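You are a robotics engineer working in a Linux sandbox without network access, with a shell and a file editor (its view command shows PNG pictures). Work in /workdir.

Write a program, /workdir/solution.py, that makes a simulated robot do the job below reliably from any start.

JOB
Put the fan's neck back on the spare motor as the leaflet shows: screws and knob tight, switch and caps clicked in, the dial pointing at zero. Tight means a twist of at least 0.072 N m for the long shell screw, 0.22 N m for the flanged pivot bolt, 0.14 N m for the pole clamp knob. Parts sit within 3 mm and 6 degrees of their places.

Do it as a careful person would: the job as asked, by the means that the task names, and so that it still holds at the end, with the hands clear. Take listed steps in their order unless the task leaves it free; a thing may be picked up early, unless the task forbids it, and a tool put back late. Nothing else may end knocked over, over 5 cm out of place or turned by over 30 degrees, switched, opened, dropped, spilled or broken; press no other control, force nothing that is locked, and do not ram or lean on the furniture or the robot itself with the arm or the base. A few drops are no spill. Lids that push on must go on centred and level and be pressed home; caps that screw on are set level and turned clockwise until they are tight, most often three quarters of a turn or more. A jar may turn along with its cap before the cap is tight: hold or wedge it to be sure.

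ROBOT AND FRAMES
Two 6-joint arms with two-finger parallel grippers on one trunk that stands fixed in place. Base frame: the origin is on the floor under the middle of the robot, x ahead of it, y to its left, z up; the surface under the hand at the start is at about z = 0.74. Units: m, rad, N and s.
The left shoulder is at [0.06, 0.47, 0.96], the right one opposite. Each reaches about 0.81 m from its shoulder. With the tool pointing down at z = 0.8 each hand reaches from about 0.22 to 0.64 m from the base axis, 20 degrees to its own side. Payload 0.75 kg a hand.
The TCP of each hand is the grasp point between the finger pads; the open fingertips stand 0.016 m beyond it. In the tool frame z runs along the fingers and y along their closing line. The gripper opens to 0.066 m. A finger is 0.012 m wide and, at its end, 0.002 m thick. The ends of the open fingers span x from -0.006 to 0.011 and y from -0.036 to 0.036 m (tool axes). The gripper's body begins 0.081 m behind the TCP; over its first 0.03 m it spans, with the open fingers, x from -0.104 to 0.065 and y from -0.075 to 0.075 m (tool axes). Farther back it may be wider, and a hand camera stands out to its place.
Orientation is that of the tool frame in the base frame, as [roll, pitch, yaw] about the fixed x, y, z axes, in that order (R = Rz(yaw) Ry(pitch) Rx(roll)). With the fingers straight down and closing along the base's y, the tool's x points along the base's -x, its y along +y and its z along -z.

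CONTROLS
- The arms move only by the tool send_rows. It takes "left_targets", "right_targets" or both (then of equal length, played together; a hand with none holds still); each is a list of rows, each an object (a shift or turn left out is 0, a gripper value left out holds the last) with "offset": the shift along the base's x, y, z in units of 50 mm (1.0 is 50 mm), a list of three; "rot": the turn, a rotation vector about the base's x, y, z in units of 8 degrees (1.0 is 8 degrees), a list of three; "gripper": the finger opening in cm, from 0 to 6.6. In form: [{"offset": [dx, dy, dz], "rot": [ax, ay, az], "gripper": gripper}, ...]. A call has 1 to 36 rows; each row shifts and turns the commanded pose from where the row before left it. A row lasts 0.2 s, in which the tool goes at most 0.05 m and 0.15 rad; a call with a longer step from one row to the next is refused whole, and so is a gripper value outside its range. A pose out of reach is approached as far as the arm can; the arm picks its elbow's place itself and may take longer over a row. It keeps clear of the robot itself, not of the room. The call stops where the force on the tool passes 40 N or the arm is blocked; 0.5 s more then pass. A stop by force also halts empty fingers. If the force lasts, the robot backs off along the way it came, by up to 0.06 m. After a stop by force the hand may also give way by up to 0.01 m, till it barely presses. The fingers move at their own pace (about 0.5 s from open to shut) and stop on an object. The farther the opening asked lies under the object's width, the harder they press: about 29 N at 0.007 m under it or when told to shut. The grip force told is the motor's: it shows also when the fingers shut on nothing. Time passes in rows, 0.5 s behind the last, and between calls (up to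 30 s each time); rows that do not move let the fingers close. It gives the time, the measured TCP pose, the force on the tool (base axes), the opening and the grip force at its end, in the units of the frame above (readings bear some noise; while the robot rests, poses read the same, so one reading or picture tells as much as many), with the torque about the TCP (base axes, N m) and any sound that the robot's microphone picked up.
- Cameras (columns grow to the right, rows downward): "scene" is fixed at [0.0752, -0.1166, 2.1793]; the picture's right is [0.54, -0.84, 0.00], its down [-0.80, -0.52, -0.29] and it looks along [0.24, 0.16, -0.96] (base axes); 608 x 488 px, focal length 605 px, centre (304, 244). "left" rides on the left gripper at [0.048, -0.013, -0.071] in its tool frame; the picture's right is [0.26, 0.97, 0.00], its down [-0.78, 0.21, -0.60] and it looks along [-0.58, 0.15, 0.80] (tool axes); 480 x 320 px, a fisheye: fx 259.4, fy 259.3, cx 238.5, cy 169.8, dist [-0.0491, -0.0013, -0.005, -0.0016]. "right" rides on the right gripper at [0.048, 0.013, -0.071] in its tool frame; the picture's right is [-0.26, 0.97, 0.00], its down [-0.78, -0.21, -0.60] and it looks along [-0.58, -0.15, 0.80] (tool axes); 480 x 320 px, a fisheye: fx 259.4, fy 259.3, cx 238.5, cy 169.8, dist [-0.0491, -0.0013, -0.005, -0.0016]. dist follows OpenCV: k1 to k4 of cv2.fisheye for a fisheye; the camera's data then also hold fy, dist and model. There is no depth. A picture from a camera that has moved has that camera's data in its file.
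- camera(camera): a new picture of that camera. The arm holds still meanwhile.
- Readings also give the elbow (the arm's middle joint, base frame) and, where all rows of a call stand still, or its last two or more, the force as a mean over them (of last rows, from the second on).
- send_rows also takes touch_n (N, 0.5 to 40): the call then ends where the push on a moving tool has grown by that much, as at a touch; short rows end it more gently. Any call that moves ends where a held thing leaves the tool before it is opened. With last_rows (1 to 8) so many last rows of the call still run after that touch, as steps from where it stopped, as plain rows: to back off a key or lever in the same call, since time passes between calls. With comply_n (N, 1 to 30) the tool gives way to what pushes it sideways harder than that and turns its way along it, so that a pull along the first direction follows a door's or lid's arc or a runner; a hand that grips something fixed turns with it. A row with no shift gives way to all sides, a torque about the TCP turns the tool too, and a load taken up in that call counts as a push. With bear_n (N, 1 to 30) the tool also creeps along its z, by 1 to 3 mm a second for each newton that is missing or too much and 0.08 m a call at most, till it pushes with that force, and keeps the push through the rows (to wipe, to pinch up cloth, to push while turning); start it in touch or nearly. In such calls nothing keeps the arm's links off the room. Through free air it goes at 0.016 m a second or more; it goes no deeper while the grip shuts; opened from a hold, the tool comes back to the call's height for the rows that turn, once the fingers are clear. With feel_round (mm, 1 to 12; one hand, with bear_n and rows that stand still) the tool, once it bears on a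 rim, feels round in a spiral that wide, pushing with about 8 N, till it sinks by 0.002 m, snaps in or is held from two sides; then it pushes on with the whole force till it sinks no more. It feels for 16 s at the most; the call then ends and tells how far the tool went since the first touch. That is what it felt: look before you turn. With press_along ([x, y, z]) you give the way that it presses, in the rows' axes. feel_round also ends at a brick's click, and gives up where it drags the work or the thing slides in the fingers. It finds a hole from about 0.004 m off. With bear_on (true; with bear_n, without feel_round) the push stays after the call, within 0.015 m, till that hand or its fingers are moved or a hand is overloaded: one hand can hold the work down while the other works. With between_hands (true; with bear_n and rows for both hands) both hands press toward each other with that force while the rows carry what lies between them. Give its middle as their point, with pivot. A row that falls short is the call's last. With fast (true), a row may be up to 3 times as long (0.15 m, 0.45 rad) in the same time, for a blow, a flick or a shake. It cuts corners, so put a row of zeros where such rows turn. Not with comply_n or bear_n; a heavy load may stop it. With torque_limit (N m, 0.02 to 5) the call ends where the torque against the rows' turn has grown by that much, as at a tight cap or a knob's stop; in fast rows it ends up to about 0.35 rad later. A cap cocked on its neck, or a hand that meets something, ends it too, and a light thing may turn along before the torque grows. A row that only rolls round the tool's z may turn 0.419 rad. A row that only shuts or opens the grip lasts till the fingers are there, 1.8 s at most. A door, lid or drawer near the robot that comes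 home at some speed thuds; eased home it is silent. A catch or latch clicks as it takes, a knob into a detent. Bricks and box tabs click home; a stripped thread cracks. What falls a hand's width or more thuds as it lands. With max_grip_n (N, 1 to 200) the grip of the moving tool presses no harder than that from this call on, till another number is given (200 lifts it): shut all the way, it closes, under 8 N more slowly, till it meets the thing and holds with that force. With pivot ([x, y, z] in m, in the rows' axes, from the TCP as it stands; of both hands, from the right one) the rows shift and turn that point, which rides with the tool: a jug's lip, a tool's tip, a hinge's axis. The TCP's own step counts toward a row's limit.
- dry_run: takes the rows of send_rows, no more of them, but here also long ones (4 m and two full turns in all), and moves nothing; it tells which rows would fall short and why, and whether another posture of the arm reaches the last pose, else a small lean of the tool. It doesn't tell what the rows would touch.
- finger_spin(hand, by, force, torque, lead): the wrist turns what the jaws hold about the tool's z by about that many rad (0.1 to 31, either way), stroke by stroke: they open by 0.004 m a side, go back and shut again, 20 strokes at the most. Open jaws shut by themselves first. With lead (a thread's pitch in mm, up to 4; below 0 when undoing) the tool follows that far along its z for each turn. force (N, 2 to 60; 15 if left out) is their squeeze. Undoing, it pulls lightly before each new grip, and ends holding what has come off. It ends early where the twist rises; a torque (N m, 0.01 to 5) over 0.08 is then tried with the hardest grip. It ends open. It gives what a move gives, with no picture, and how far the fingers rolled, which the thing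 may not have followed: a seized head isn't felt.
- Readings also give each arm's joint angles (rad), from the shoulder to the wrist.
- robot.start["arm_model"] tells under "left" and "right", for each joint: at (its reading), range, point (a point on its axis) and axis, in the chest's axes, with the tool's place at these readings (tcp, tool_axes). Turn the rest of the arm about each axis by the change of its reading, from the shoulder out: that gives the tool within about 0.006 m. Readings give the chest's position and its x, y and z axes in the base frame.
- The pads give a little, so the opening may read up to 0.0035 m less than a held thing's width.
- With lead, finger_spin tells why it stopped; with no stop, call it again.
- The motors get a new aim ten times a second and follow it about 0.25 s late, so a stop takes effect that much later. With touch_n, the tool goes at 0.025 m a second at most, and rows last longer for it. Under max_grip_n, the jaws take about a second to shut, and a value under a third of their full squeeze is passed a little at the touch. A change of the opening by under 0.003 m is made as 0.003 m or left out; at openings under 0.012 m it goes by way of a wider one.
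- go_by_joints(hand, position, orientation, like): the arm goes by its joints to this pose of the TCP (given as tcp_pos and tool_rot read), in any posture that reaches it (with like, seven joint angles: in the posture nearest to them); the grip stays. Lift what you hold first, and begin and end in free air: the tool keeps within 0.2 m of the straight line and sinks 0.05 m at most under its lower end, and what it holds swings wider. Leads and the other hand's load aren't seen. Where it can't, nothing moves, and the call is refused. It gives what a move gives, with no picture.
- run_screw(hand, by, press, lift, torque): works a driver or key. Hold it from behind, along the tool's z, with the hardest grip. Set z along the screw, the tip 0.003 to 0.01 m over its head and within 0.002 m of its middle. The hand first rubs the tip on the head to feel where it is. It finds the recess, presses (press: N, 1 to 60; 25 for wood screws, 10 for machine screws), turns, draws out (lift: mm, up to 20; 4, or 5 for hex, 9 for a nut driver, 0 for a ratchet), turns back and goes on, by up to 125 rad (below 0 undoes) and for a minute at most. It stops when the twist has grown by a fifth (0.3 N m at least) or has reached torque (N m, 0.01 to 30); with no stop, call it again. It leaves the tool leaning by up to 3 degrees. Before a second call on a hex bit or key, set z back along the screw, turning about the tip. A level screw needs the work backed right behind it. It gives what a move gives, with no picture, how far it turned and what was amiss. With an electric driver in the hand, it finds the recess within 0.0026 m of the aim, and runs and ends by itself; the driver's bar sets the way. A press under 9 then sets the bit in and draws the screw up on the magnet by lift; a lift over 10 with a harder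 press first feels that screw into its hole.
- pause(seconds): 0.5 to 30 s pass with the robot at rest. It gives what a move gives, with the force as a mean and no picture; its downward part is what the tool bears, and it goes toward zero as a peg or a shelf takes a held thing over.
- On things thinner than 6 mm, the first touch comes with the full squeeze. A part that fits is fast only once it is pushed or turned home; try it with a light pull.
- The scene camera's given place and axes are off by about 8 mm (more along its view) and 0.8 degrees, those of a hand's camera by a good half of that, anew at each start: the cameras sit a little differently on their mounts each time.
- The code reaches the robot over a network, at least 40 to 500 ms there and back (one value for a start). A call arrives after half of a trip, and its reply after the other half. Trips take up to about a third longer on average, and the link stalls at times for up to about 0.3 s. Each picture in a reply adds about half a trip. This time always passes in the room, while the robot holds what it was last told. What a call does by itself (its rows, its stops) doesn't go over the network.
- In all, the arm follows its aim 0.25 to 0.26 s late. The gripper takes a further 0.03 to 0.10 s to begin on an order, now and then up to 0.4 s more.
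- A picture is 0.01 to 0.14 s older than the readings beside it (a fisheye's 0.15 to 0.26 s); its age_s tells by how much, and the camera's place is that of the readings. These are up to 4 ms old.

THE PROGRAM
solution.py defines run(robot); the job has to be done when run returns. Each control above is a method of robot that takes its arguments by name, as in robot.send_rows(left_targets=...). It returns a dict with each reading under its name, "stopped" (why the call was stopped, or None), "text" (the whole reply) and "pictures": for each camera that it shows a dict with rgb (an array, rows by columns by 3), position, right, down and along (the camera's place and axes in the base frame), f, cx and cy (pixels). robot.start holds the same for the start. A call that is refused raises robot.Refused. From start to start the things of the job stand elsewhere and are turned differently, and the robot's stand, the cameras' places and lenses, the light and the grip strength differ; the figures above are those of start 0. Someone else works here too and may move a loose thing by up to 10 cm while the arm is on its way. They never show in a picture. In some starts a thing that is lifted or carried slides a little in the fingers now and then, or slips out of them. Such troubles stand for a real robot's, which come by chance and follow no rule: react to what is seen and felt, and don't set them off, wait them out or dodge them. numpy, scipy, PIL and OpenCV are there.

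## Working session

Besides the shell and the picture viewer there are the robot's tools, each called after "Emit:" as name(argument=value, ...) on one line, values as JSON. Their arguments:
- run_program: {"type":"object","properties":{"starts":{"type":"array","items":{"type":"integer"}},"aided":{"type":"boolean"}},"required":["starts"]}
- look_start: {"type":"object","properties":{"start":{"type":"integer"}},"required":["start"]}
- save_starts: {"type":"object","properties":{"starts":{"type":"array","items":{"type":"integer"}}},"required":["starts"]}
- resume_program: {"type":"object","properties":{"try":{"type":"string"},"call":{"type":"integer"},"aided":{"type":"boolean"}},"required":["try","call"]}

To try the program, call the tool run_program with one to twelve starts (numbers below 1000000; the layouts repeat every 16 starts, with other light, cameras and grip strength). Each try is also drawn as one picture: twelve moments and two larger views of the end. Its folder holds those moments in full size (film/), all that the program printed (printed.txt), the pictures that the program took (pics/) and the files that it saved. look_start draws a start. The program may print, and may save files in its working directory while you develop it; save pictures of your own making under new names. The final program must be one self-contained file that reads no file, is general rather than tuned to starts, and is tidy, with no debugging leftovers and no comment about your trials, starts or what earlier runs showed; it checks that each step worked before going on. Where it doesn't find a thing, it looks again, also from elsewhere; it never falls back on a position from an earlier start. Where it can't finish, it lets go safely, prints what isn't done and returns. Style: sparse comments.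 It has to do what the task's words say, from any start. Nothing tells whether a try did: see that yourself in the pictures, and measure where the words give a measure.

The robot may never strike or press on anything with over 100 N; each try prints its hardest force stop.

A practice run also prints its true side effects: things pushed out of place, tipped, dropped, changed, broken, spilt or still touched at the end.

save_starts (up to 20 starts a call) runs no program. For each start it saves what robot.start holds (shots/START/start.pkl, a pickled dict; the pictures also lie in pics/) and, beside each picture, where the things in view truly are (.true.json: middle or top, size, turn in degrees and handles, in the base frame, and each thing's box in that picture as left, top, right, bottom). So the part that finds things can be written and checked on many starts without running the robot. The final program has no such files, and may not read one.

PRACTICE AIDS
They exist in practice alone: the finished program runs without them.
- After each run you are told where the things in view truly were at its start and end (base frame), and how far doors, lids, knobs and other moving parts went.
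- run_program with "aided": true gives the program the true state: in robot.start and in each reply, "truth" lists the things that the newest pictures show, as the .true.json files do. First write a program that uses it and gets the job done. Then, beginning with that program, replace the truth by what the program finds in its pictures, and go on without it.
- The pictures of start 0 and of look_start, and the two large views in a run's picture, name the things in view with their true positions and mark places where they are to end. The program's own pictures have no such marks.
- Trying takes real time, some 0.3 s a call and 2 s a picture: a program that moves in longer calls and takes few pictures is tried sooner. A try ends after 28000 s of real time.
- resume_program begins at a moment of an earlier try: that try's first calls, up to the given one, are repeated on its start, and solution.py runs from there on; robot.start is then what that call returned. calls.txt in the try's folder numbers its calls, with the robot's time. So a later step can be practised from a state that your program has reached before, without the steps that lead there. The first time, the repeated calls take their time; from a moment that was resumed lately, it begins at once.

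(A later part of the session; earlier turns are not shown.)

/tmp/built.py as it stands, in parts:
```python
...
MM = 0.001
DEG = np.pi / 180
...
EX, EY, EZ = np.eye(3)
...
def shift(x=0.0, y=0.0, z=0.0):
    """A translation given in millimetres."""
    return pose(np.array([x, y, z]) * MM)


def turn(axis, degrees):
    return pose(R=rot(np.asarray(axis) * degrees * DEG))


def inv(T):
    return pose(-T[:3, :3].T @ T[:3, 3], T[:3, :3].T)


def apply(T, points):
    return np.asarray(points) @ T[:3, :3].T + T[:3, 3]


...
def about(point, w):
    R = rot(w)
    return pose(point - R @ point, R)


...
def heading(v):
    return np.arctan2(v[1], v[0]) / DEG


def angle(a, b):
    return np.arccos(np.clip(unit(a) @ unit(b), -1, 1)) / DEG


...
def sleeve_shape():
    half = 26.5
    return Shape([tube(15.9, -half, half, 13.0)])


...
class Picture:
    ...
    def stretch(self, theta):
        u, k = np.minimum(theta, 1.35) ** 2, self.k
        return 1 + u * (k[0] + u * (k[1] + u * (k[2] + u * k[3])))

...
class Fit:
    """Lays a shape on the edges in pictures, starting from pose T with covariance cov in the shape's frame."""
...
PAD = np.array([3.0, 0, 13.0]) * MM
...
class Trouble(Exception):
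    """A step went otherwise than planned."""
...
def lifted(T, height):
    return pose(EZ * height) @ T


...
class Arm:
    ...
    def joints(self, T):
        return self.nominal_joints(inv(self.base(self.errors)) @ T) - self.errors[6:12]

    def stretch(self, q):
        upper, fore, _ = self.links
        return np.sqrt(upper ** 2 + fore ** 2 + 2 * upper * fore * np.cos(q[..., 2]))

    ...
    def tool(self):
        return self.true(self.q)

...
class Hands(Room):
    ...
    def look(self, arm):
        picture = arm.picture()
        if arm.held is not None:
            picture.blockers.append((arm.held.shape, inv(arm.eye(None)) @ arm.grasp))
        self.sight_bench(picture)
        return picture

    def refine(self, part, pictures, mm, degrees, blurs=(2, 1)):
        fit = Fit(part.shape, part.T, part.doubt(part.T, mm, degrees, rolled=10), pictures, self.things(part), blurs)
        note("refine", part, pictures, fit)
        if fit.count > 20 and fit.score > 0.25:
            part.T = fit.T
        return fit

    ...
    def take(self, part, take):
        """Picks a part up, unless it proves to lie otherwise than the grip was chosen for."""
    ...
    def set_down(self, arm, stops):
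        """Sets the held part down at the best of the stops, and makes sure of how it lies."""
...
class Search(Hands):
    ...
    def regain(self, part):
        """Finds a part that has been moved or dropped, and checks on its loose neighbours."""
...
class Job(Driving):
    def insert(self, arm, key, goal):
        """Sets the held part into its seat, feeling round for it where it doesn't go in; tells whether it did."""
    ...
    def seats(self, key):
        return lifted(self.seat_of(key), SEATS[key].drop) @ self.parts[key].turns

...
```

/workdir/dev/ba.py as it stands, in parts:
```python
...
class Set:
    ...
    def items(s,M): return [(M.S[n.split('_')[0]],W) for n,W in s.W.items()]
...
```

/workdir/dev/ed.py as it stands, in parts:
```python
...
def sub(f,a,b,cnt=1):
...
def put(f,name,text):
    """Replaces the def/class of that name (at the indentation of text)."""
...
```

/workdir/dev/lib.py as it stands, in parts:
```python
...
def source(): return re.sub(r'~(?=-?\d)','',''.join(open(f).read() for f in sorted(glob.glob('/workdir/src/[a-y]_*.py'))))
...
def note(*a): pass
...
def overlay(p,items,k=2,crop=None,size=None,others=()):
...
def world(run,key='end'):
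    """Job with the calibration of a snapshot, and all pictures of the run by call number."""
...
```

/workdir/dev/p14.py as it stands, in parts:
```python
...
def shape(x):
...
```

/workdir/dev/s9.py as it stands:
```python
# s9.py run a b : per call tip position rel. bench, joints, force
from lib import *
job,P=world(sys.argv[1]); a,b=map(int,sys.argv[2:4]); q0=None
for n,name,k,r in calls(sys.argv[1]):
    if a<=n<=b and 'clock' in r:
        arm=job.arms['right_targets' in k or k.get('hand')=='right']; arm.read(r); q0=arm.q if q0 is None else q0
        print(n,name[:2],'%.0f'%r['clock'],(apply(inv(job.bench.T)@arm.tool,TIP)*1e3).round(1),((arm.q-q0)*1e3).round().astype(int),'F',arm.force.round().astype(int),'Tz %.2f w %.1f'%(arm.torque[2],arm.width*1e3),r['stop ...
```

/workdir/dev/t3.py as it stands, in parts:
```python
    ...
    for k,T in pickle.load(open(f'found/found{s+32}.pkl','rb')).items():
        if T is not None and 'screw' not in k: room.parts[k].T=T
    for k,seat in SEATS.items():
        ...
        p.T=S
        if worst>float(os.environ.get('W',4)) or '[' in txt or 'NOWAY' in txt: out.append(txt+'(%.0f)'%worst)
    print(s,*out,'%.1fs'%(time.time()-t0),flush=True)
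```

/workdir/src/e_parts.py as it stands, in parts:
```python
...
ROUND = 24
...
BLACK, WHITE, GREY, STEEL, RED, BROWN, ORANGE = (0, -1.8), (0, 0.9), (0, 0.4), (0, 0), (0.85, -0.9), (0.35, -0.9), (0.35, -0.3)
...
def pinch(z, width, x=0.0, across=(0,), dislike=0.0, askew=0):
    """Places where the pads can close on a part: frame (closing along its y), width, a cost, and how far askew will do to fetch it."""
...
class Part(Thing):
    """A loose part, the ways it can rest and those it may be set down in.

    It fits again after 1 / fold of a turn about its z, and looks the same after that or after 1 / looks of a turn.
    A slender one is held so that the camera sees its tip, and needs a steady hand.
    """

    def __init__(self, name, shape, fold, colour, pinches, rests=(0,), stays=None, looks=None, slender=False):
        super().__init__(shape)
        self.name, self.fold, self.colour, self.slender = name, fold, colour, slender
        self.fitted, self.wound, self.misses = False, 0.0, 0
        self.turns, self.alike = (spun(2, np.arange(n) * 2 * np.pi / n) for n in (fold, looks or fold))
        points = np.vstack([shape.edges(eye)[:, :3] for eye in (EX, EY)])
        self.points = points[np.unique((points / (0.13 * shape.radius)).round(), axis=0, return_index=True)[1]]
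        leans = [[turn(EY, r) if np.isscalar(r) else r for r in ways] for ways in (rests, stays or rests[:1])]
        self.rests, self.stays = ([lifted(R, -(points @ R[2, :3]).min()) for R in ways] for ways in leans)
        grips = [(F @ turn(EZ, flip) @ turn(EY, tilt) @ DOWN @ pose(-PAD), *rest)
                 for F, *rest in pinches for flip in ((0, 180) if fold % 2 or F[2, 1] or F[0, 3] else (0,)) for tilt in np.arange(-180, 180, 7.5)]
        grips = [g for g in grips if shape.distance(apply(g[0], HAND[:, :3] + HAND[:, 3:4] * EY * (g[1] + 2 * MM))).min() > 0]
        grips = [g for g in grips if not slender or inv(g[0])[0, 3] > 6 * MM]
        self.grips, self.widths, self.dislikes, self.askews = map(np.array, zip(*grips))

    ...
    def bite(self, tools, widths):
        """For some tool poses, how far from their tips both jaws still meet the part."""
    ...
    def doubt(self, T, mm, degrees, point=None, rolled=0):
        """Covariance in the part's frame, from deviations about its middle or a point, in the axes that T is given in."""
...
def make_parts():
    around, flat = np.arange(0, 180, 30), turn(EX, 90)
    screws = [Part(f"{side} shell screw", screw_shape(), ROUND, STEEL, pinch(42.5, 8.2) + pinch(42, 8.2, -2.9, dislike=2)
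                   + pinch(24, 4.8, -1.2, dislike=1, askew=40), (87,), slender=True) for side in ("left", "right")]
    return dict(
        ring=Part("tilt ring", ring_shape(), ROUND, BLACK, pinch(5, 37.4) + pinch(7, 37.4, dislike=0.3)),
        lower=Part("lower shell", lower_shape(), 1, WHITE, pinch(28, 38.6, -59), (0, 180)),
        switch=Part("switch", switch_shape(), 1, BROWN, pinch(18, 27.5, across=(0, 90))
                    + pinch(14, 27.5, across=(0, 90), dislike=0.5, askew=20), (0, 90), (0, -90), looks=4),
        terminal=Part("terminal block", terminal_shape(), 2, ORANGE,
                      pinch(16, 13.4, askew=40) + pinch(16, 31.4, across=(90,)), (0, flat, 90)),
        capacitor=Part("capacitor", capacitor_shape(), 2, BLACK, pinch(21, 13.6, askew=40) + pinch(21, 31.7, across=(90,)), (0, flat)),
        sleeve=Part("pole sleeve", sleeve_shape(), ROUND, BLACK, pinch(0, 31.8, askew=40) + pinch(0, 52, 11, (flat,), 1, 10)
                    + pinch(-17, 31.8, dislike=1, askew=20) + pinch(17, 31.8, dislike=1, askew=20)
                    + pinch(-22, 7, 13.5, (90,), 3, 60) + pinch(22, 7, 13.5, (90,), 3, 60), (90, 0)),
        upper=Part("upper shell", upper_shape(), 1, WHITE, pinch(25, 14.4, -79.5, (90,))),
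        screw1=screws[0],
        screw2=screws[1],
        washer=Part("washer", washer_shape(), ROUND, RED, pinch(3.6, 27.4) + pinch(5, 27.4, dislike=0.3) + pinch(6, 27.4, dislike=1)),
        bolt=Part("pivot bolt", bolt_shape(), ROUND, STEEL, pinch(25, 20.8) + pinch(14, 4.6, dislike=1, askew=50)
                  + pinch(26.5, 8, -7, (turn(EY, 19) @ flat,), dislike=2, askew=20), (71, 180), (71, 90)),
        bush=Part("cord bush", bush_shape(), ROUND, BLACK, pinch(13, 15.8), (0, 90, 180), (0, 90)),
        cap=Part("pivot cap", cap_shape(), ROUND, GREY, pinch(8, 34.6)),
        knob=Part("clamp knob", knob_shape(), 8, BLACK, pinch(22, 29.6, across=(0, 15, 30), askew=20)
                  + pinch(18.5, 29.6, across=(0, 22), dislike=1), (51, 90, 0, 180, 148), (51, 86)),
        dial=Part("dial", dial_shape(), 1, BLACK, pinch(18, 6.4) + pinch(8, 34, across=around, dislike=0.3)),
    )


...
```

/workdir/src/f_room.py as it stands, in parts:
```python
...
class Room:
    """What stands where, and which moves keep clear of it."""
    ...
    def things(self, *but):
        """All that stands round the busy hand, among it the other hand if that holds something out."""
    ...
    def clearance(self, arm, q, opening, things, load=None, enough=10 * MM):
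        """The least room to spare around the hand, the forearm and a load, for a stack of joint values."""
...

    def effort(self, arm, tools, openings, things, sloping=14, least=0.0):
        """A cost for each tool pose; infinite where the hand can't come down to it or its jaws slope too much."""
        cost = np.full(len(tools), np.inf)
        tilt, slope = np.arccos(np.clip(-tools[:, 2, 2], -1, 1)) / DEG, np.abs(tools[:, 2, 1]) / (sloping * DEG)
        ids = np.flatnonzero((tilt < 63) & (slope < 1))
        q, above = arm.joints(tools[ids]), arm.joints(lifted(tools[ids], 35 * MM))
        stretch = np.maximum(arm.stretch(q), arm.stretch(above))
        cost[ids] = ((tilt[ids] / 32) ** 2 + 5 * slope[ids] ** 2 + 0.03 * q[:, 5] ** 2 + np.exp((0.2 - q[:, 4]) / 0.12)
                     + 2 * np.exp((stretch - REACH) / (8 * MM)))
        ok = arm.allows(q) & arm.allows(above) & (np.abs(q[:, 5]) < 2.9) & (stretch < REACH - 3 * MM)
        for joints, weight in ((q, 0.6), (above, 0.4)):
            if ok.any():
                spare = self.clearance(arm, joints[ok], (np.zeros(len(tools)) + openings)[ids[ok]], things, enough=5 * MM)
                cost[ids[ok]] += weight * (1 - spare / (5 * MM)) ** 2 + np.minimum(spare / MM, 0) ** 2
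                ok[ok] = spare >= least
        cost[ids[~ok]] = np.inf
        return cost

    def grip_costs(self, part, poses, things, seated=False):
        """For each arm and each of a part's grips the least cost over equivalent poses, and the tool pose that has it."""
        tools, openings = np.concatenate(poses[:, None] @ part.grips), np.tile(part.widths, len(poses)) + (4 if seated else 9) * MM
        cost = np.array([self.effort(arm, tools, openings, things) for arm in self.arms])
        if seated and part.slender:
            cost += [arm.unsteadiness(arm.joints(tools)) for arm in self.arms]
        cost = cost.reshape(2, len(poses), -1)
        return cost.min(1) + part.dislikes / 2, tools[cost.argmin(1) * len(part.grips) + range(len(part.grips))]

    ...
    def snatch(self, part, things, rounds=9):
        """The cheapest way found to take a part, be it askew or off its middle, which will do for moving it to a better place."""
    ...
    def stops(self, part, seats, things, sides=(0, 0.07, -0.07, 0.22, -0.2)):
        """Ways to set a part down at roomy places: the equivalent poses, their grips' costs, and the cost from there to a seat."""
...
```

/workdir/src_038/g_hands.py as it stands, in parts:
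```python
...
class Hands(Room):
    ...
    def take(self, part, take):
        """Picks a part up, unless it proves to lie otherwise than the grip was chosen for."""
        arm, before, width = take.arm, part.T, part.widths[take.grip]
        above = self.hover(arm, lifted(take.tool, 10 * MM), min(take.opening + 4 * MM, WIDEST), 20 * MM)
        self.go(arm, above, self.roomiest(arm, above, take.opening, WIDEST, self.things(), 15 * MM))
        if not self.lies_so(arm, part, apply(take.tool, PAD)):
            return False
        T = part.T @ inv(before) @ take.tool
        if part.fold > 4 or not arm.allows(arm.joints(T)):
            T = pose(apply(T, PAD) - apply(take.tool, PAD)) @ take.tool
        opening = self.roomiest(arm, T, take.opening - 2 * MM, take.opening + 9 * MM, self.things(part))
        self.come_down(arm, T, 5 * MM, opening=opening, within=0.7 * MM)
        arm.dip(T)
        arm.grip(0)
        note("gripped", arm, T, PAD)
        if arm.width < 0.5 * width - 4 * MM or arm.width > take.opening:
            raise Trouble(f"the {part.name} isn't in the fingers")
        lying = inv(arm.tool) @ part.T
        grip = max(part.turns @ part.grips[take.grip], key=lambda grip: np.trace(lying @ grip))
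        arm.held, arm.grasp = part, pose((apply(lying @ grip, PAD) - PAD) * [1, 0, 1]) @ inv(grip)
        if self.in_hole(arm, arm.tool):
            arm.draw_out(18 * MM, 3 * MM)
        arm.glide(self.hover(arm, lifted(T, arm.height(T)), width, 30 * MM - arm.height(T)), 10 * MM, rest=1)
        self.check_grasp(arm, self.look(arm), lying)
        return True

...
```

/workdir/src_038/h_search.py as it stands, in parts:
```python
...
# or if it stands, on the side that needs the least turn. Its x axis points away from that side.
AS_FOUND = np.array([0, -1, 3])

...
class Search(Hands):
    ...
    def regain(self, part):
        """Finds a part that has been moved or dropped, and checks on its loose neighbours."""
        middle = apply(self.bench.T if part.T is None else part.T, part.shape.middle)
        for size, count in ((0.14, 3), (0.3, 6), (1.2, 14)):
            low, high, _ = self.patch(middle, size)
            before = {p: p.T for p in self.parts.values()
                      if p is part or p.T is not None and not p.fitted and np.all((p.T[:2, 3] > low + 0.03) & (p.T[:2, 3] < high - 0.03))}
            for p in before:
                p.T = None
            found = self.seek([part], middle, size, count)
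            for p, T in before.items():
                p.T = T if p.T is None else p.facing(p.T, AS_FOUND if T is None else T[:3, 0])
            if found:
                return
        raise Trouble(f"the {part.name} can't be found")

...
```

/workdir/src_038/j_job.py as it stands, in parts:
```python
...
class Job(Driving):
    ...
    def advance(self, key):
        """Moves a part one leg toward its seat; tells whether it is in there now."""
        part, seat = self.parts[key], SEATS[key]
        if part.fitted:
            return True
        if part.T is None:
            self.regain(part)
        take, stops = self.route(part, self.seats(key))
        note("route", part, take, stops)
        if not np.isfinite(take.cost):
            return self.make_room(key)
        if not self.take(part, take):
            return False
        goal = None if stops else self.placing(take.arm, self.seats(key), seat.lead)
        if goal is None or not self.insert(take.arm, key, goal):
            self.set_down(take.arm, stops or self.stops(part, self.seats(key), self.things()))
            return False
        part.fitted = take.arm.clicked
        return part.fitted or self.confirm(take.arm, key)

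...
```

```bash
cd /workdir/dev; export OMP_NUM_THREADS=1 OPENBLAS_NUM_THREADS=1; grep -h REVERSED ../runs/038*/log.txt | cut -c1-170; grep -n -A12 "def switch_shape" ../src/b_shapes*;  W=165 ./L 038_start140 "STEP ring" "STEP switch" | grep -v "refine lower shell n [0-9]* score 0.[3-9]" | head -70
```

```text
126:def switch_shape():
127-    side, height = 27.5, 27.7
128-    return Shape([box(side, side, (0, height)), tube(2.9, height, 61.5)])
129-
130-
131-def dial_shape():
132-    deck = 12.6
133-    stripe = outline([(x, y, 23) for x, y in ((4.5, -1.4), (16, -1.4), (16, 1.4), (4.5, 1.4))])
134-    return Shape([tube(17.0, 0, deck), box(32.7, 6.4, (deck, 22.9))], [stripe])
135-
136-
137-def bush_shape():
138-    neck, hole = 6.3, 3.2
115 257s STEP ring real 164 cpu 45
115 257s route tilt ring 0.01 left direct tilt 0 slope 0 w 37 open 44
118 262s refine tilt ring n 271 score 0.51 moved 0.6,0.4,-0.4 0.6,0.3,0.0 est-true 0.3,0.1,-0.2 tilt 1/0 yaw -90/44.0
125 270s gripped -1.4,-1.2,-1.4 rot -0.4,-0.2,-0.4 F 2.9,-4.7,5.1 w 36.7 z 16.3
127 272s grasp tilt ring n 239 score 0.50 moved 0.1,0.6,-0.1 1.4,1.1,0.0 est-true 0.4,0.1,-0.1 tilt 1/0 yaw -90/44.0
130 277s grasp tilt ring n 243 score 0.51 moved 0.0,-0.0,0.0 0.1,0.1,0.0 est-true 0.5,-0.0,0.0 tilt 0/1 yaw -29/105.0
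142 290s inserted 0.4,0.9,-0.0 rot 0.3,-0.4,-0.2 F -1.2,1.4,9.0 w 36.7 z 74.4
146 295s refine tilt ring n 197 score 0.52 moved 0.1,0.3,-0.5 0.2,0.0,0.0 est-true 0.1,0.3,-0.8 tilt 0/0 yaw -30/104.0
146 295s refine tilt ring n 197 score 0.63 moved 0.0,0.3,-1.4 1.3,-8.4,0.0 est-true 0.0,0.3,-1.6 tilt 8/0 yaw -30/104.0
146 295s RESULT ring est-true 0.0,0.0,-0.3 tilt 0/0 yaw 0/104.0
146 295s STEP lower real 183 cpu 46
146 295s route pole sleeve 8.84 left via tilt 54 slope -21 w 52 open 66
149 306s refine pole sleeve n 95 score 0.67 moved 1.5,-0.4,0.6 -0.1,-0.0,-1.3 est-true 2.1,0.5,-0.1 tilt 90/0 yaw 96/-171.0
160 318s gripped -1.4,-2.0,-0.7 rot 0.5,0.3,-0.8 F -6.3,5.6,3.2 w 46.6 z 29.8
161 319s TEXT stopped in row 1 (left hand): the held thing left the tool; the commanded pose is now the measured one
162 320s TROUBLE the left arm was stopped
164 323s TEXT stopped in row 11 (left hand): the force on the tool passed its limit at 40 N (the readings are from after the stop); the commanded pose is now the mea
165 324s TROUBLE the left arm was stopped
168 329s grasp pole sleeve n 103 score 0.12 moved 0.2,0.1,0.5 1.8,-0.1,-0.9 est-true -11.5,-14.3,4.7 tilt 109/50 yaw 109/-102.0
179 355s refine pole sleeve n 143 score 0.09 moved -3.6,-4.8,0.0 -0.0,-0.0,-12.4 est-true -20.2,-7.1,-10.1 tilt 90/90 yaw -105/110.0
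179 355s TROUBLE the pole sleeve doesn't lie as it was set down
310 646s rack 0.43 152
310 646s rack 0.36 153
358 769s TROUBLE the pole sleeve can't be found
415 886s route pole sleeve 0.22 left via tilt 1 slope -1 w 32 open 40
418 900s refine pole sleeve n 343 score 0.58 moved 0.8,-0.8,0.4 -0.2,-0.5,-0.0 est-true 0.2,0.2,1.2 tilt 0/90 yaw -90/111.0
425 908s gripped 0.4,-0.4,0.9 rot -0.3,0.3,0.5 F -3.4,5.3,5.4 w 30.9 z 41.0
427 910s grasp pole sleeve n 319 score 0.43 moved 0.2,0.3,0.0 0.8,-0.7,0.0 est-true -0.1,0.3,0.5 tilt 1/91 yaw -94/111.0
438 930s refine pole sleeve n 349 score 0.51 moved 0.3,-0.1,0.0 0.0,-0.0,-0.0 est-true 1.1,-0.0,0.5 tilt 0/90 yaw -75/130.0
438 930s route lower shell 0.02 left direct tilt 0 slope -0 w 39 open 46
448 942s gripped -0.2,-0.2,-0.4 rot -0.1,-0.2,0.1 F 2.4,-0.6,3.5 w 38.0 z 40.8
450 944s grasp lower shell n 1562 score 0.51 moved 0.1,0.3,-0.4 0.2,0.1,-0.0 est-true 0.3,0.7,-0.4 tilt 0/0 yaw -28/-118.0
453 948s grasp lower shell n 1562 score 0.52 moved -0.0,0.0,-0.1 -0.0,0.0,0.0 est-true 0.3,0.5,0.4 tilt 0/0 yaw 0/-90.0
467 962s inserted -0.7,0.8,-0.6 rot 0.3,0.1,-0.4 F -1.7,1.8,9.7 w 38.0 z 86.4
471 966s RESULT lower est-true 0.5,-1.0,-0.3 tilt 0/0 yaw 0/-90.0
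471 966s STEP switch real 633 cpu 144
```

```bash
cd /workdir/dev; export OMP_NUM_THREADS=1 OPENBLAS_NUM_THREADS=1; cat > /tmp/e.py <<'EOF'
from ed import *
put('g','lies_so','''
    def lies_so(self, arm, part):
        """Measures a loose part from close by; tells whether it lies the way round that it was thought to."""
        pictures = [self.look(arm)]
        fit = self.refine(part, pictures, (1.5, 1.5, 0.5), (0.7, 0.7, 3))
        rivals = [Fit(part.shape, T, part.doubt(T, (1.5, 1.5, 0.5), (0.7, 0.7, 3)), pictures, self.things(part), (2, 1))
                  for T in (part.T @ other for other in part.mistaken)]
        best = max([fit, *rivals], key=lambda rival: rival.score * (rival.count > 0.7 * fit.count))
        if best.score > max(1.2 * fit.score, 0.35):
            note("refine", part, pictures, best, part.T, "REVERSED")
            part.T = part.facing(best.T, part.T)
            return False
        if fit.score < 0.19:
            raise Trouble(f"the {part.name} isn't where it was")
        return True
''')
sub('g','self.lies_so(arm, part, apply(take.tool, PAD))','self.lies_so(arm, part)')
put('e','facing','''
    def facing(self, T, earlier):
        """Of the poses that look like T, the one that is most like an earlier one, above all in its x axis."""
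        return max(T @ self.alike, key=lambda T: (T * earlier)[:3, :2].sum(0) @ (3, 1))
''')
sub('e','looks=None, slender=False):','looks=None, mistaken=(), slender=False):')
sub('e','self.name, self.fold, self.colour, self.slender = name, fold, colour, slender','self.name, self.fold, self.colour, self.mistaken, self.slender = name, fold, colour, mistaken, slender')
sub('e','''    A slender one is held''','''    From afar its pose may be `mistaken` by some other turns. A slender one is held''')
sub('e','(0, -90), looks=4','(0, -90), looks=4, mistaken=tumbles')
sub('e','''    screws = [Part(''','''    tumbles = [about(13.8 * MM * EZ, axis * np.pi / 2) for axis in (EX, -EX, 2 * EX, EY, -EY)]
    screws = [Part(''')
sub('h','AS_FOUND = np.array([0, -1, 3])','AS_FOUND = np.outer([0, -1, 3, 0], [1, 0, 0, 0])')
sub('h','AS_FOUND if T is None else T[:3, 0])','AS_FOUND if T is None else T)')
sub('j','''        if goal is None or not self.insert(take.arm, key, goal):
            self.set_down(take.arm, stops or self.stops(part, self.seats(key), self.things()))
''','''        if goal is None or not self.insert(take.arm, key, goal):
            self.set_down(take.arm, stops or self.stops(part, self.seats(key), self.things()))
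            if goal is not None and part.mistaken:
                self.regain(part)
''')
EOF
PYTHONPATH=.:$PYTHONPATH python /tmp/e.py; sed -i "s/if worst>float(os.environ.get('W',4)) or/if k in os.environ.get('K','') or worst>float(os.environ.get('W',4)) or/; s/room.parts\[k\].T=T$/room.parts[k].T=room.parts[k].facing(T,AS_FOUND)/" t3.py; (K=switch timeout 560 python t3.py 0 1 2 3 4 5 6 7 > /tmp/o1 2>&1 & K=switch timeout 560 python t3.py 8 9 10 11 12 13 14 15 > /tmp/o2 2>&1; wait); cat /tmp/o1 /tmp/o2 | cut -c1-250
```

```text
0 EARLY bolt 1.7 6.2 1.6 L3/3 swit:L13[s10+2]/13L45/45L0/0(2) term:R31[s9+2]/31L0/0(2) 34.6s
1 swit:L22/23(1) 23.3s
2 swit:L45/45(2) knob:R41[s4+2]/13L29/23(3) 29.9s
3 swit:L0/0L45/45(2) 24.8s
4 swit:L1/0L45/45(2) 13.3s
5 EARLY bolt 7.9 inf 7.8 L19[s7+4]*/5 swit:R8/8R38/53(1) 45.7s
6 swit:L45/45(2) capa:L22[s1+9]/22L0/0(3) bolt:L36[s3+6]*/25L41/30(8) 29.6s
7 swit:L7/8L45/45(2) knob:R55[s5+5]/9L29/23(4) 25.3s
8 swit:L0/0L45/45(2) slee:L28[s4+1]*/29L0/0(3) 35.5s
9 swit:L10[s10+2]/10L45/45(2) 24.5s
10 swit:R13[s11+3]/14R45/45(2) capa:R14[s7+1]/14L0/0(1) slee:R33[s3+3]*/33L0/0(3) 38.0s
11 swit:L0/0L45/45(2) term:L11[s8+2]/10L0/0(1) 26.5s
12 swit:L13[s5+1]/13L53/38(3) slee:L46[s16+6]*/19L0/0(6) 34.3s
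13 swit:R0/0R45/45(2) 27.5s
14 swit:L30[s10+2]/61L0/0(2) capa:L40[s5+1]/39L0/0(2) 36.7s
15 swit:L45/45(2) 25.7s
```

```bash
cd /workdir/dev; export OMP_NUM_THREADS=1 OPENBLAS_NUM_THREADS=1; grep -n -A16 "def motor_shape" ../src/b_shapes*; grep -n -A12 "def cradle_shape" ../src/b_shapes*; grep -n -A3 "def sleeve_shape" ../src/b_shapes*; python s9.py 038_start140 150 168 | cut -c1-130; cat > u4.py <<'EOF'
from lib import *
job,P=world('038_start140','lower'); p=job.parts['sleeve']
print(inv(job.bench.T)@p.T)
ims=[overlay(P[n],[(p.shape,p.T)],1.3) for n in(149,168)]
cv2.imwrite('../v/a.png',np.hstack(ims))
EOF
python u4.py
```

```text
33:def motor_shape():
34-    under, lug_top, mount, axis = 48.5, 57.7, 26.4, shift(115, 0, 75.5) @ turn(EX, 90)
35-    section = [(a * x, b * z) for a in (1, -1) for b in (1, -1) for x, z in ((1, 0.38), (0.82, 0.82), (0.38, 1))]
36-    return Shape([
37-        tube(18.8, under, lug_top),
38-        box((10.0, mount), 28.0, (under, lug_top), False),
39-        tube(7.3, lug_top, 79.2, 3.2),
40-        box((mount, 51.5), (-33.2, 28.8), (47.9, 102.2)),
41-        Hull([(115 + r * x, y, 75.5 + r * z) for x, z in section for y, r in ((-63, 66), (58, 60), (82, 44))], False),
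42-        tube(20, 60, 82, place=axis, drawn=False),
43-        tube(3, 60, 142, place=axis, drawn=False),
44-        box((170, 205), (15, 55), (55, 95), False),
45-    ])
46-
47-
48-def stands_shape():
49-    rack_top, block_top, tray, rail, rails, seat_top = 26.1, 70.0, 5.8, 6.4, (-172.0, -127.3), 12.2
17:def cradle_shape():
18-    plate, seat, cheek, gap, side, step, saddle = 9.4, 55.8, 71.9, 19.9, 33.0, 40.1, (-167.4, -145.7)
19-    solids = [
20-        box((-175.3, step), 91.0, (0, plate)),
21-        box((step, 181.0), (-71.6, 87.4), (0, plate)),
22-        box((-99.5, -44.5), 59.0, (plate, 45.4)),
23-        box(saddle, 2 * gap, (plate, seat), False),
24-        box(saddle, (gap, side), (plate, cheek)),
25-        box(saddle, (-side, -gap), (plate, cheek)),
26-        box((-13.5, 13.1), 30.8, (plate, 48.5)),
27-    ]
28-    marks = [circle(3.7, plate + 0.3, x, y) for x in (-129.6, 20.5) for y in (-37.9, 37.9)]
29-    marks += [line((x, -gap, seat), (x, gap, seat)) for x in saddle]
178:def sleeve_shape():
179-    half = 26.5
180-    return Shape([tube(15.9, -half, half, 13.0)])
181-
150 se 308 [ 118.7 -145.8   32.3] [0 0 0 0 0 0] F [-13  13   6] Tz -0.07 w 65.7 
151 se 309 [ 118.4 -150.2   26.1] [ -2  24 -30 -18  -5   7] F [-14  14   8] Tz 0.23 w 65.7 
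152 go 310 [ 118.  -149.9   25.1] [ -2  24 -28 -19  -5   7] F [ 4 -3 -3] Tz -0.11 w 65.7 
153 go 311 [ 118.2 -150.7   25.6] [ -2  24 -28 -16  -9   9] F [ 6 -7 -2] Tz 0.32 w 65.7 
154 go 312 [ 117.7 -149.9   24.8] [ -2  24 -28 -23  -5  19] F [ 1 -2 -3] Tz -0.28 w 65.7 
155 go 313 [ 118.4 -149.2   25.8] [ -2  24 -30 -19   0  26] F [-7  8  1] Tz -0.30 w 65.7 
156 go 314 [ 117.7 -148.9   24.8] [ -2  24 -30 -28   2  19] F [-5  6  1] Tz -0.03 w 65.7 
157 go 314 [ 119.2 -149.6   27.5] [ -2  24 -33 -14   0  16] F [ 1  0 -1] Tz -0.08 w 65.7 
158 go 315 [ 118.1 -149.8   25. ] [ -2  24 -26 -12  -7  16] F [-2  3  5] Tz 0.18 w 65.7 
159 go 316 [ 117.6 -148.8   22.1] [ -2  28 -26 -12  -5  16] F [-9  9  6] Tz -0.21 w 65.7 
160 se 318 [ 116.6 -150.2   21. ] [ -4  31 -30 -18  -4  28] F [-6  6  3] Tz -0.30 w 46.6 
161 se 319 [ 115.1 -152.8   22.6] [ -9  30 -31 -12  -2  33] F [ 1 -1  0] Tz 0.17 w 6.3 stopped in row 1 (left hand): the held thin
162 go 320 [ 115.6 -153.6   24.1] [ -9  30 -35 -14  -2  33] F [-3  3 -1] Tz -0.07 w 6.1 
163 se 320 [ 115.6 -153.6   24.1] [ -9  30 -35 -14  -2  33] F [-3  3  0] Tz -0.08 w 6.1 
164 se 323 [ 112.  -150.7   60.8] [  -9  -66   17 -105   38  122] F [ 2 -3  1] Tz 0.27 w 5.9 stopped in row 11 (left hand): the fo
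165 go 324 [ 111.8 -150.8   60.6] [  -9  -66   17 -107   38  119] F [ 0  0 -2] Tz 0.12 w 5.9 
166 se 325 [ 111.8 -150.8   60.6] [  -9  -66   17 -107   38  119] F [ 0 -3 -2] Tz 0.12 w 5.9 
167 se 329 [  41.1 -151.9   89.5] [-102 -318  422   92   22 -178] F [ 13 -14  -9] Tz -0.24 w 5.5 
[[ 0.    0.99 -0.16  0.12]
 [-0.    0.16  0.99 -0.15]
 [ 1.   -0.    0.    0.02]
 [ 0.    0.    0.    1.  ]]
```

View /workdir/v/a.png

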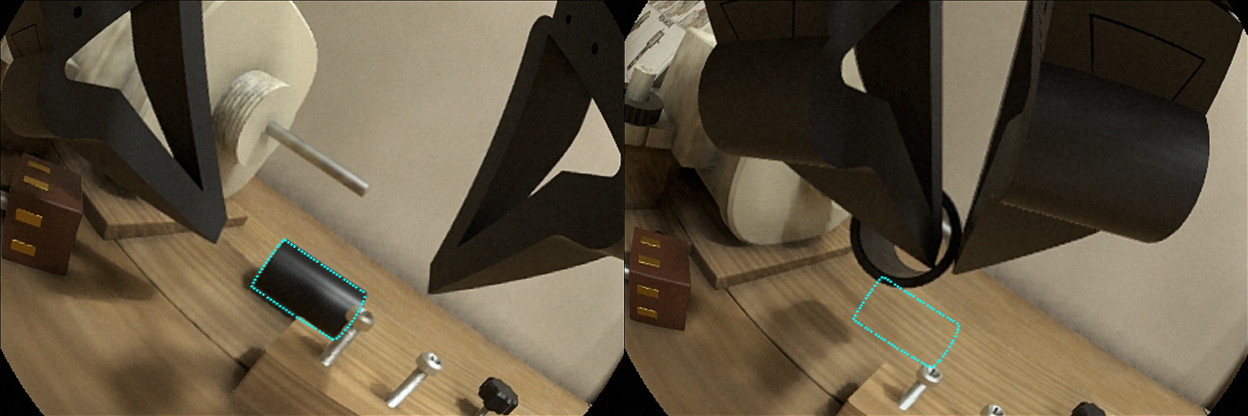

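```bash
cd /workdir/dev; export OMP_NUM_THREADS=1 OPENBLAS_NUM_THREADS=1; cat > u5.py <<'EOF'
from lib import *
flat=turn(EX,90)
run,st=sys.argv[1].split(':'); room,P=world(run,st); T=room.parts['sleeve'].T
for a_ in room.arms: a_.held=None
arms=room.arms
for name,pn in dict(mid=pinch(0,31.8,askew=50),ends=pinch(0,52,11,(flat,),0,10),ends0=pinch(0,52,5,(flat,),0,10),e17=pinch(-17,31.8,askew=50)+pinch(17,31.8,askew=50),wall=pinch(-22,7,13.5,(90,),0,60)+pinch(22,7,13.5,(90,),0,60)).items():
    p=room.parts['sleeve']=Part('s',sleeve_shape(),ROUND,BLACK,pn,(90,0)); p.T=T
    for arm in arms:
        room.free_arms=lambda:[arm]
        t=room.snatch(p,room.things(p))
        if not np.isfinite(t.cost): print(name,arm.side,'inf'); continue
        q=t.arm.joints(t.tool[None]); R=inv(T)@t.tool
        print(name,'%.1f'%t.cost,t.arm.side,'tilt %.0f az %.0f slope %.0f open %.0f bite %.1f spare %.1f/%.1f y.axis %.2f z.axis %.2f st %.3f'%(angle(t.tool[:3,2],-EZ),heading(t.tool[:3,2]),t.tool[2,1]/DEG,t.opening*1e3,p.bite(t.tool[None],p.widths[[t.grip]])[0]*1e3,room.clearance(t.arm,q,t.opening,room.things(p))[0]*1e3,room.clearance(t.arm,q,t.opening,[(p.shape,T)])[0]*1e3,R[2,1],R[2,2],arm.stretch(q[0])),(apply(t.tool,PAD)-apply(p.T,p.shape.middle))*1e3)
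EOF
python u5.py 038_start140:lower > /tmp/o1 & python u5.py 037_start124:sleeve > /tmp/o2; wait; cat /tmp/o1 /tmp/o2
```

```text
mid 14.7 left tilt 45 az -25 slope 23 open 57 bite 11.5 spare -1.2/-0.0 y.axis 0.45 z.axis -0.40 st 0.588 [ 1.09 -3.19  2.67]
mid right inf
ends 7.7 left tilt 48 az -10 slope 19 open 66 bite 5.5 spare 0.4/-0.2 y.axis -0.94 z.axis -0.25 st 0.585 [-8.31  2.44  3.02]
ends right inf
ends0 7.0 left tilt 50 az -10 slope 20 open 66 bite 4.0 spare 1.1/1.5 y.axis -0.94 z.axis -0.26 st 0.583 [-6.7  -0.56  3.82]
ends0 right inf
e17 18.9 left tilt 47 az -35 slope 22 open 53 bite 5.5 spare -2.1/4.4 y.axis 0.36 z.axis -0.52 st 0.583 [ -0.4  -14.33   3.43]
e17 right inf
wall left inf
wall right inf
mid 15.4 left tilt 44 az -24 slope 25 open 57 bite 10.0 spare -1.5/-1.4 y.axis 0.41 z.axis -0.39 st 0.587 [-0.46 -0.53  1.46]
mid right inf
ends 7.6 left tilt 49 az -9 slope -19 open 66 bite 4.0 spare 0.7/0.8 y.axis 0.94 z.axis -0.25 st 0.584 [-10.7    0.89   2.16]
ends right inf
ends0 7.0 left tilt 49 az -10 slope 20 open 66 bite 5.5 spare -0.2/-0.2 y.axis -0.94 z.axis -0.26 st 0.584 [-7.91  1.01  2.63]
ends0 right inf
e17 18.6 left tilt 51 az -35 slope 25 open 54 bite 7.0 spare -2.1/2.0 y.axis 0.33 z.axis -0.55 st 0.577 [  0.32 -15.6    3.22]
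e17 right inf
wall left inf
wall right inf
```

```bash
cd /workdir/dev; export OMP_NUM_THREADS=1 OPENBLAS_NUM_THREADS=1; cat > u5.py <<'EOF'
import lib
from lib import *
src=source(); a=src.index('    def effort('); b=src.index('    def grip_costs(')
import textwrap
code=textwrap.dedent(src[a:b]).replace('arm.joints(lifted(tools[ids], 35 * MM))','arm.joints(shift(-35,0,22)@tools[ids])'); ns={}; exec(code,vars(lib),ns); Room.effort=ns['effort']
flat=turn(EX,90)
run,st=sys.argv[1].split(':'); room,P=world(run,st); T=room.parts['sleeve'].T
names={id(p.shape):k for k,p in dict(room.parts,bench=room.bench,leaflet=room.leaflet,trunk=room.trunk,driver=room.driver).items()}
for a_ in room.arms: a_.held=None
arms=room.arms
for name,pn in dict(mid=pinch(0,31.8,askew=50),e10=pinch(-12,31.8,askew=50)+pinch(12,31.8,askew=50),wall=pinch(-22,7,13.5,(90,),0,60)+pinch(22,7,13.5,(90,),0,60)).items():
    p=room.parts['sleeve']=Part('s',sleeve_shape(),ROUND,BLACK,pn,(90,0)); p.T=T
    for arm in arms:
        room.free_arms=lambda:[arm]
        t=room.snatch(p,room.things(p))
        if not np.isfinite(t.cost): print(name,arm.side,'inf'); continue
        q=t.arm.joints(t.tool[None]); R=inv(T)@t.tool
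        print(name,'%.1f'%t.cost,t.arm.side,'tilt %.0f az %.0f slope %.0f open %.0f bite %.1f spare %.1f/%.1f y.axis %.2f z.axis %.2f st %.3f'%(angle(t.tool[:3,2],-EZ),heading(t.tool[:3,2]),t.tool[2,1]/DEG,t.opening*1e3,p.bite(t.tool[None],p.widths[[t.grip]])[0]*1e3,room.clearance(t.arm,q,t.opening,room.things(p))[0]*1e3,room.clearance(t.arm,q,t.opening,[(p.shape,T)])[0]*1e3,R[2,1],R[2,2],arm.stretch(q[0])),(apply(t.tool,PAD)-apply(p.T,p.shape.middle))*1e3)
        print('   ',[(names[id(th[0])],round(c*1e3,1)) for th in room.things(p) for c in room.clearance(arm,q,t.opening,[th]) if c<.009])
EOF
python u5.py 038_start140:lower > /tmp/o1 & python u5.py 037_start124:sleeve > /tmp/o2; wait; cat /tmp/o1 /tmp/o2 | sed 's/np.float64//g'
```

```text
mid 17.3 left tilt 45 az -26 slope 22 open 57 bite 8.5 spare -1.6/4.6 y.axis 0.45 z.axis -0.40 st 0.587 [ 0.28 -3.6   4.82]
    [('bench', (-1.6)), ('screw1', (1.2))]
mid right inf
e10 19.8 left tilt 44 az -33 slope 20 open 53 bite 5.5 spare -1.8/3.1 y.axis 0.40 z.axis -0.47 st 0.586 [-2.08 -7.95  3.11]
    [('bench', (-1.8)), ('screw1', (2.7))]
e10 right inf
wall left inf
wall right inf
mid 19.4 left tilt 44 az -26 slope 23 open 56 bite 10.0 spare -1.9/5.2 y.axis 0.43 z.axis -0.41 st 0.588 [-0.02 -2.    2.88]
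    [('bench', (-1.9)), ('leaflet', (5.6)), ('trunk', (5.6)), ('driver', (5.6)), ('ring', (5.6)), ('lower', (5.6)), ('switch', (5.6)), ('terminal', (5.6)), ('capacitor', (5.6)), ('upper', (5.6)), ('screw1', (3.7)), ('screw2', (5.6)), ('washer', (5.6)), ('bolt', (5.6)), ('bush', (5.6)), ('cap', (5.6)), ('knob', (5.6)), ('dial', (5.6))]
mid right inf
e10 19.2 left tilt 47 az -36 slope 20 open 52 bite 5.5 spare -2.3/4.1 y.axis 0.37 z.axis -0.53 st 0.581 [-1.21 -9.86  4.37]
    [('bench', (-2.3)), ('screw1', (3.9))]
e10 right inf
wall left inf
wall right inf
```

```bash
cd /workdir; ls; ls dev src; wc src/*
```

```text
cases
dev
pics
runs
shots
solution.py
src
src_031
src_033
src_034
src_035
src_037
src_038
start0
v
dev:
L
a2.py
a3.py
a4.py
a5.py
a6.py
a7.py
a8.py
aid.py
am.pkl
am.py
am2.py
am3.py
ba.py
base0.py
col0.py
d1.py
e1.py
e2.py
e3.py
e4.py
ed.py
fing.pkl
found
fr.py
g1.py
g2.py
g3.py
g4.py
g5.py
g6.py
g7.py
g8.py
hooks.py
j1.py
j2.py
k1.py
k2.py
k3.py
k4.py
k5.py
k6.py
k7.py
kin0.py
lg.py
lib.py
m_aided.py
m_e5.py
m_hand.py
m_job.py
m_rec.py
m_x.py
mk.py
ov.py
p1.py
p10.py
p11.py
p12.py
p13.py
p14.py
p15.py
p2.py
p3.py
p4.py
p5.py
p6.py
p7.py
p8.py
p9.py
q.py
refit.py
replay.py
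s1.py
s10.py
s11.py
s12.py
s2.py
s3.py
s4.py
s5.py
s6.py
s7.py
s8.py
s9.py
sfm.py
smoke.py
smoke2.py
state_5_0.pkl
state_5_11.pkl
state_5_7.pkl
sw.py
t1.py
t2.py
t3.py
t4.py
t5.py
t6.py
t7.py
t8.py
t9.py
tl.py
u1.py
u2.py
u3.py
u4.py
u5.py
vis0.py
w1.py
w2.py
w3.py
w4.py
w5.py
w6.py

src:
a_geom.py
b_shapes.py
c_vision.py
d_arm.py
e_parts.py
f_room.py
g_hands.py
h_search.py
i_driver.py
j_job.py
   307   1517  11219 src/a_geom.py
   194   1239   8656 src/b_shapes.py
   194   1441  10881 src/c_vision.py
   370   2328  18203 src/d_arm.py
   166   1479  10301 src/e_parts.py
   202   1641  13034 src/f_room.py
   278   1930  15343 src/g_hands.py
   336   2454  19608 src/h_search.py
   261   1621  13253 src/i_driver.py
   214    996  10016 src/j_job.py
  2522  16646 130514 total
mk.py final [path] written
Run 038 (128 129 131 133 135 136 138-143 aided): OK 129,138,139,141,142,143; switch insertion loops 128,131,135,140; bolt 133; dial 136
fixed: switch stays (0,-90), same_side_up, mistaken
```

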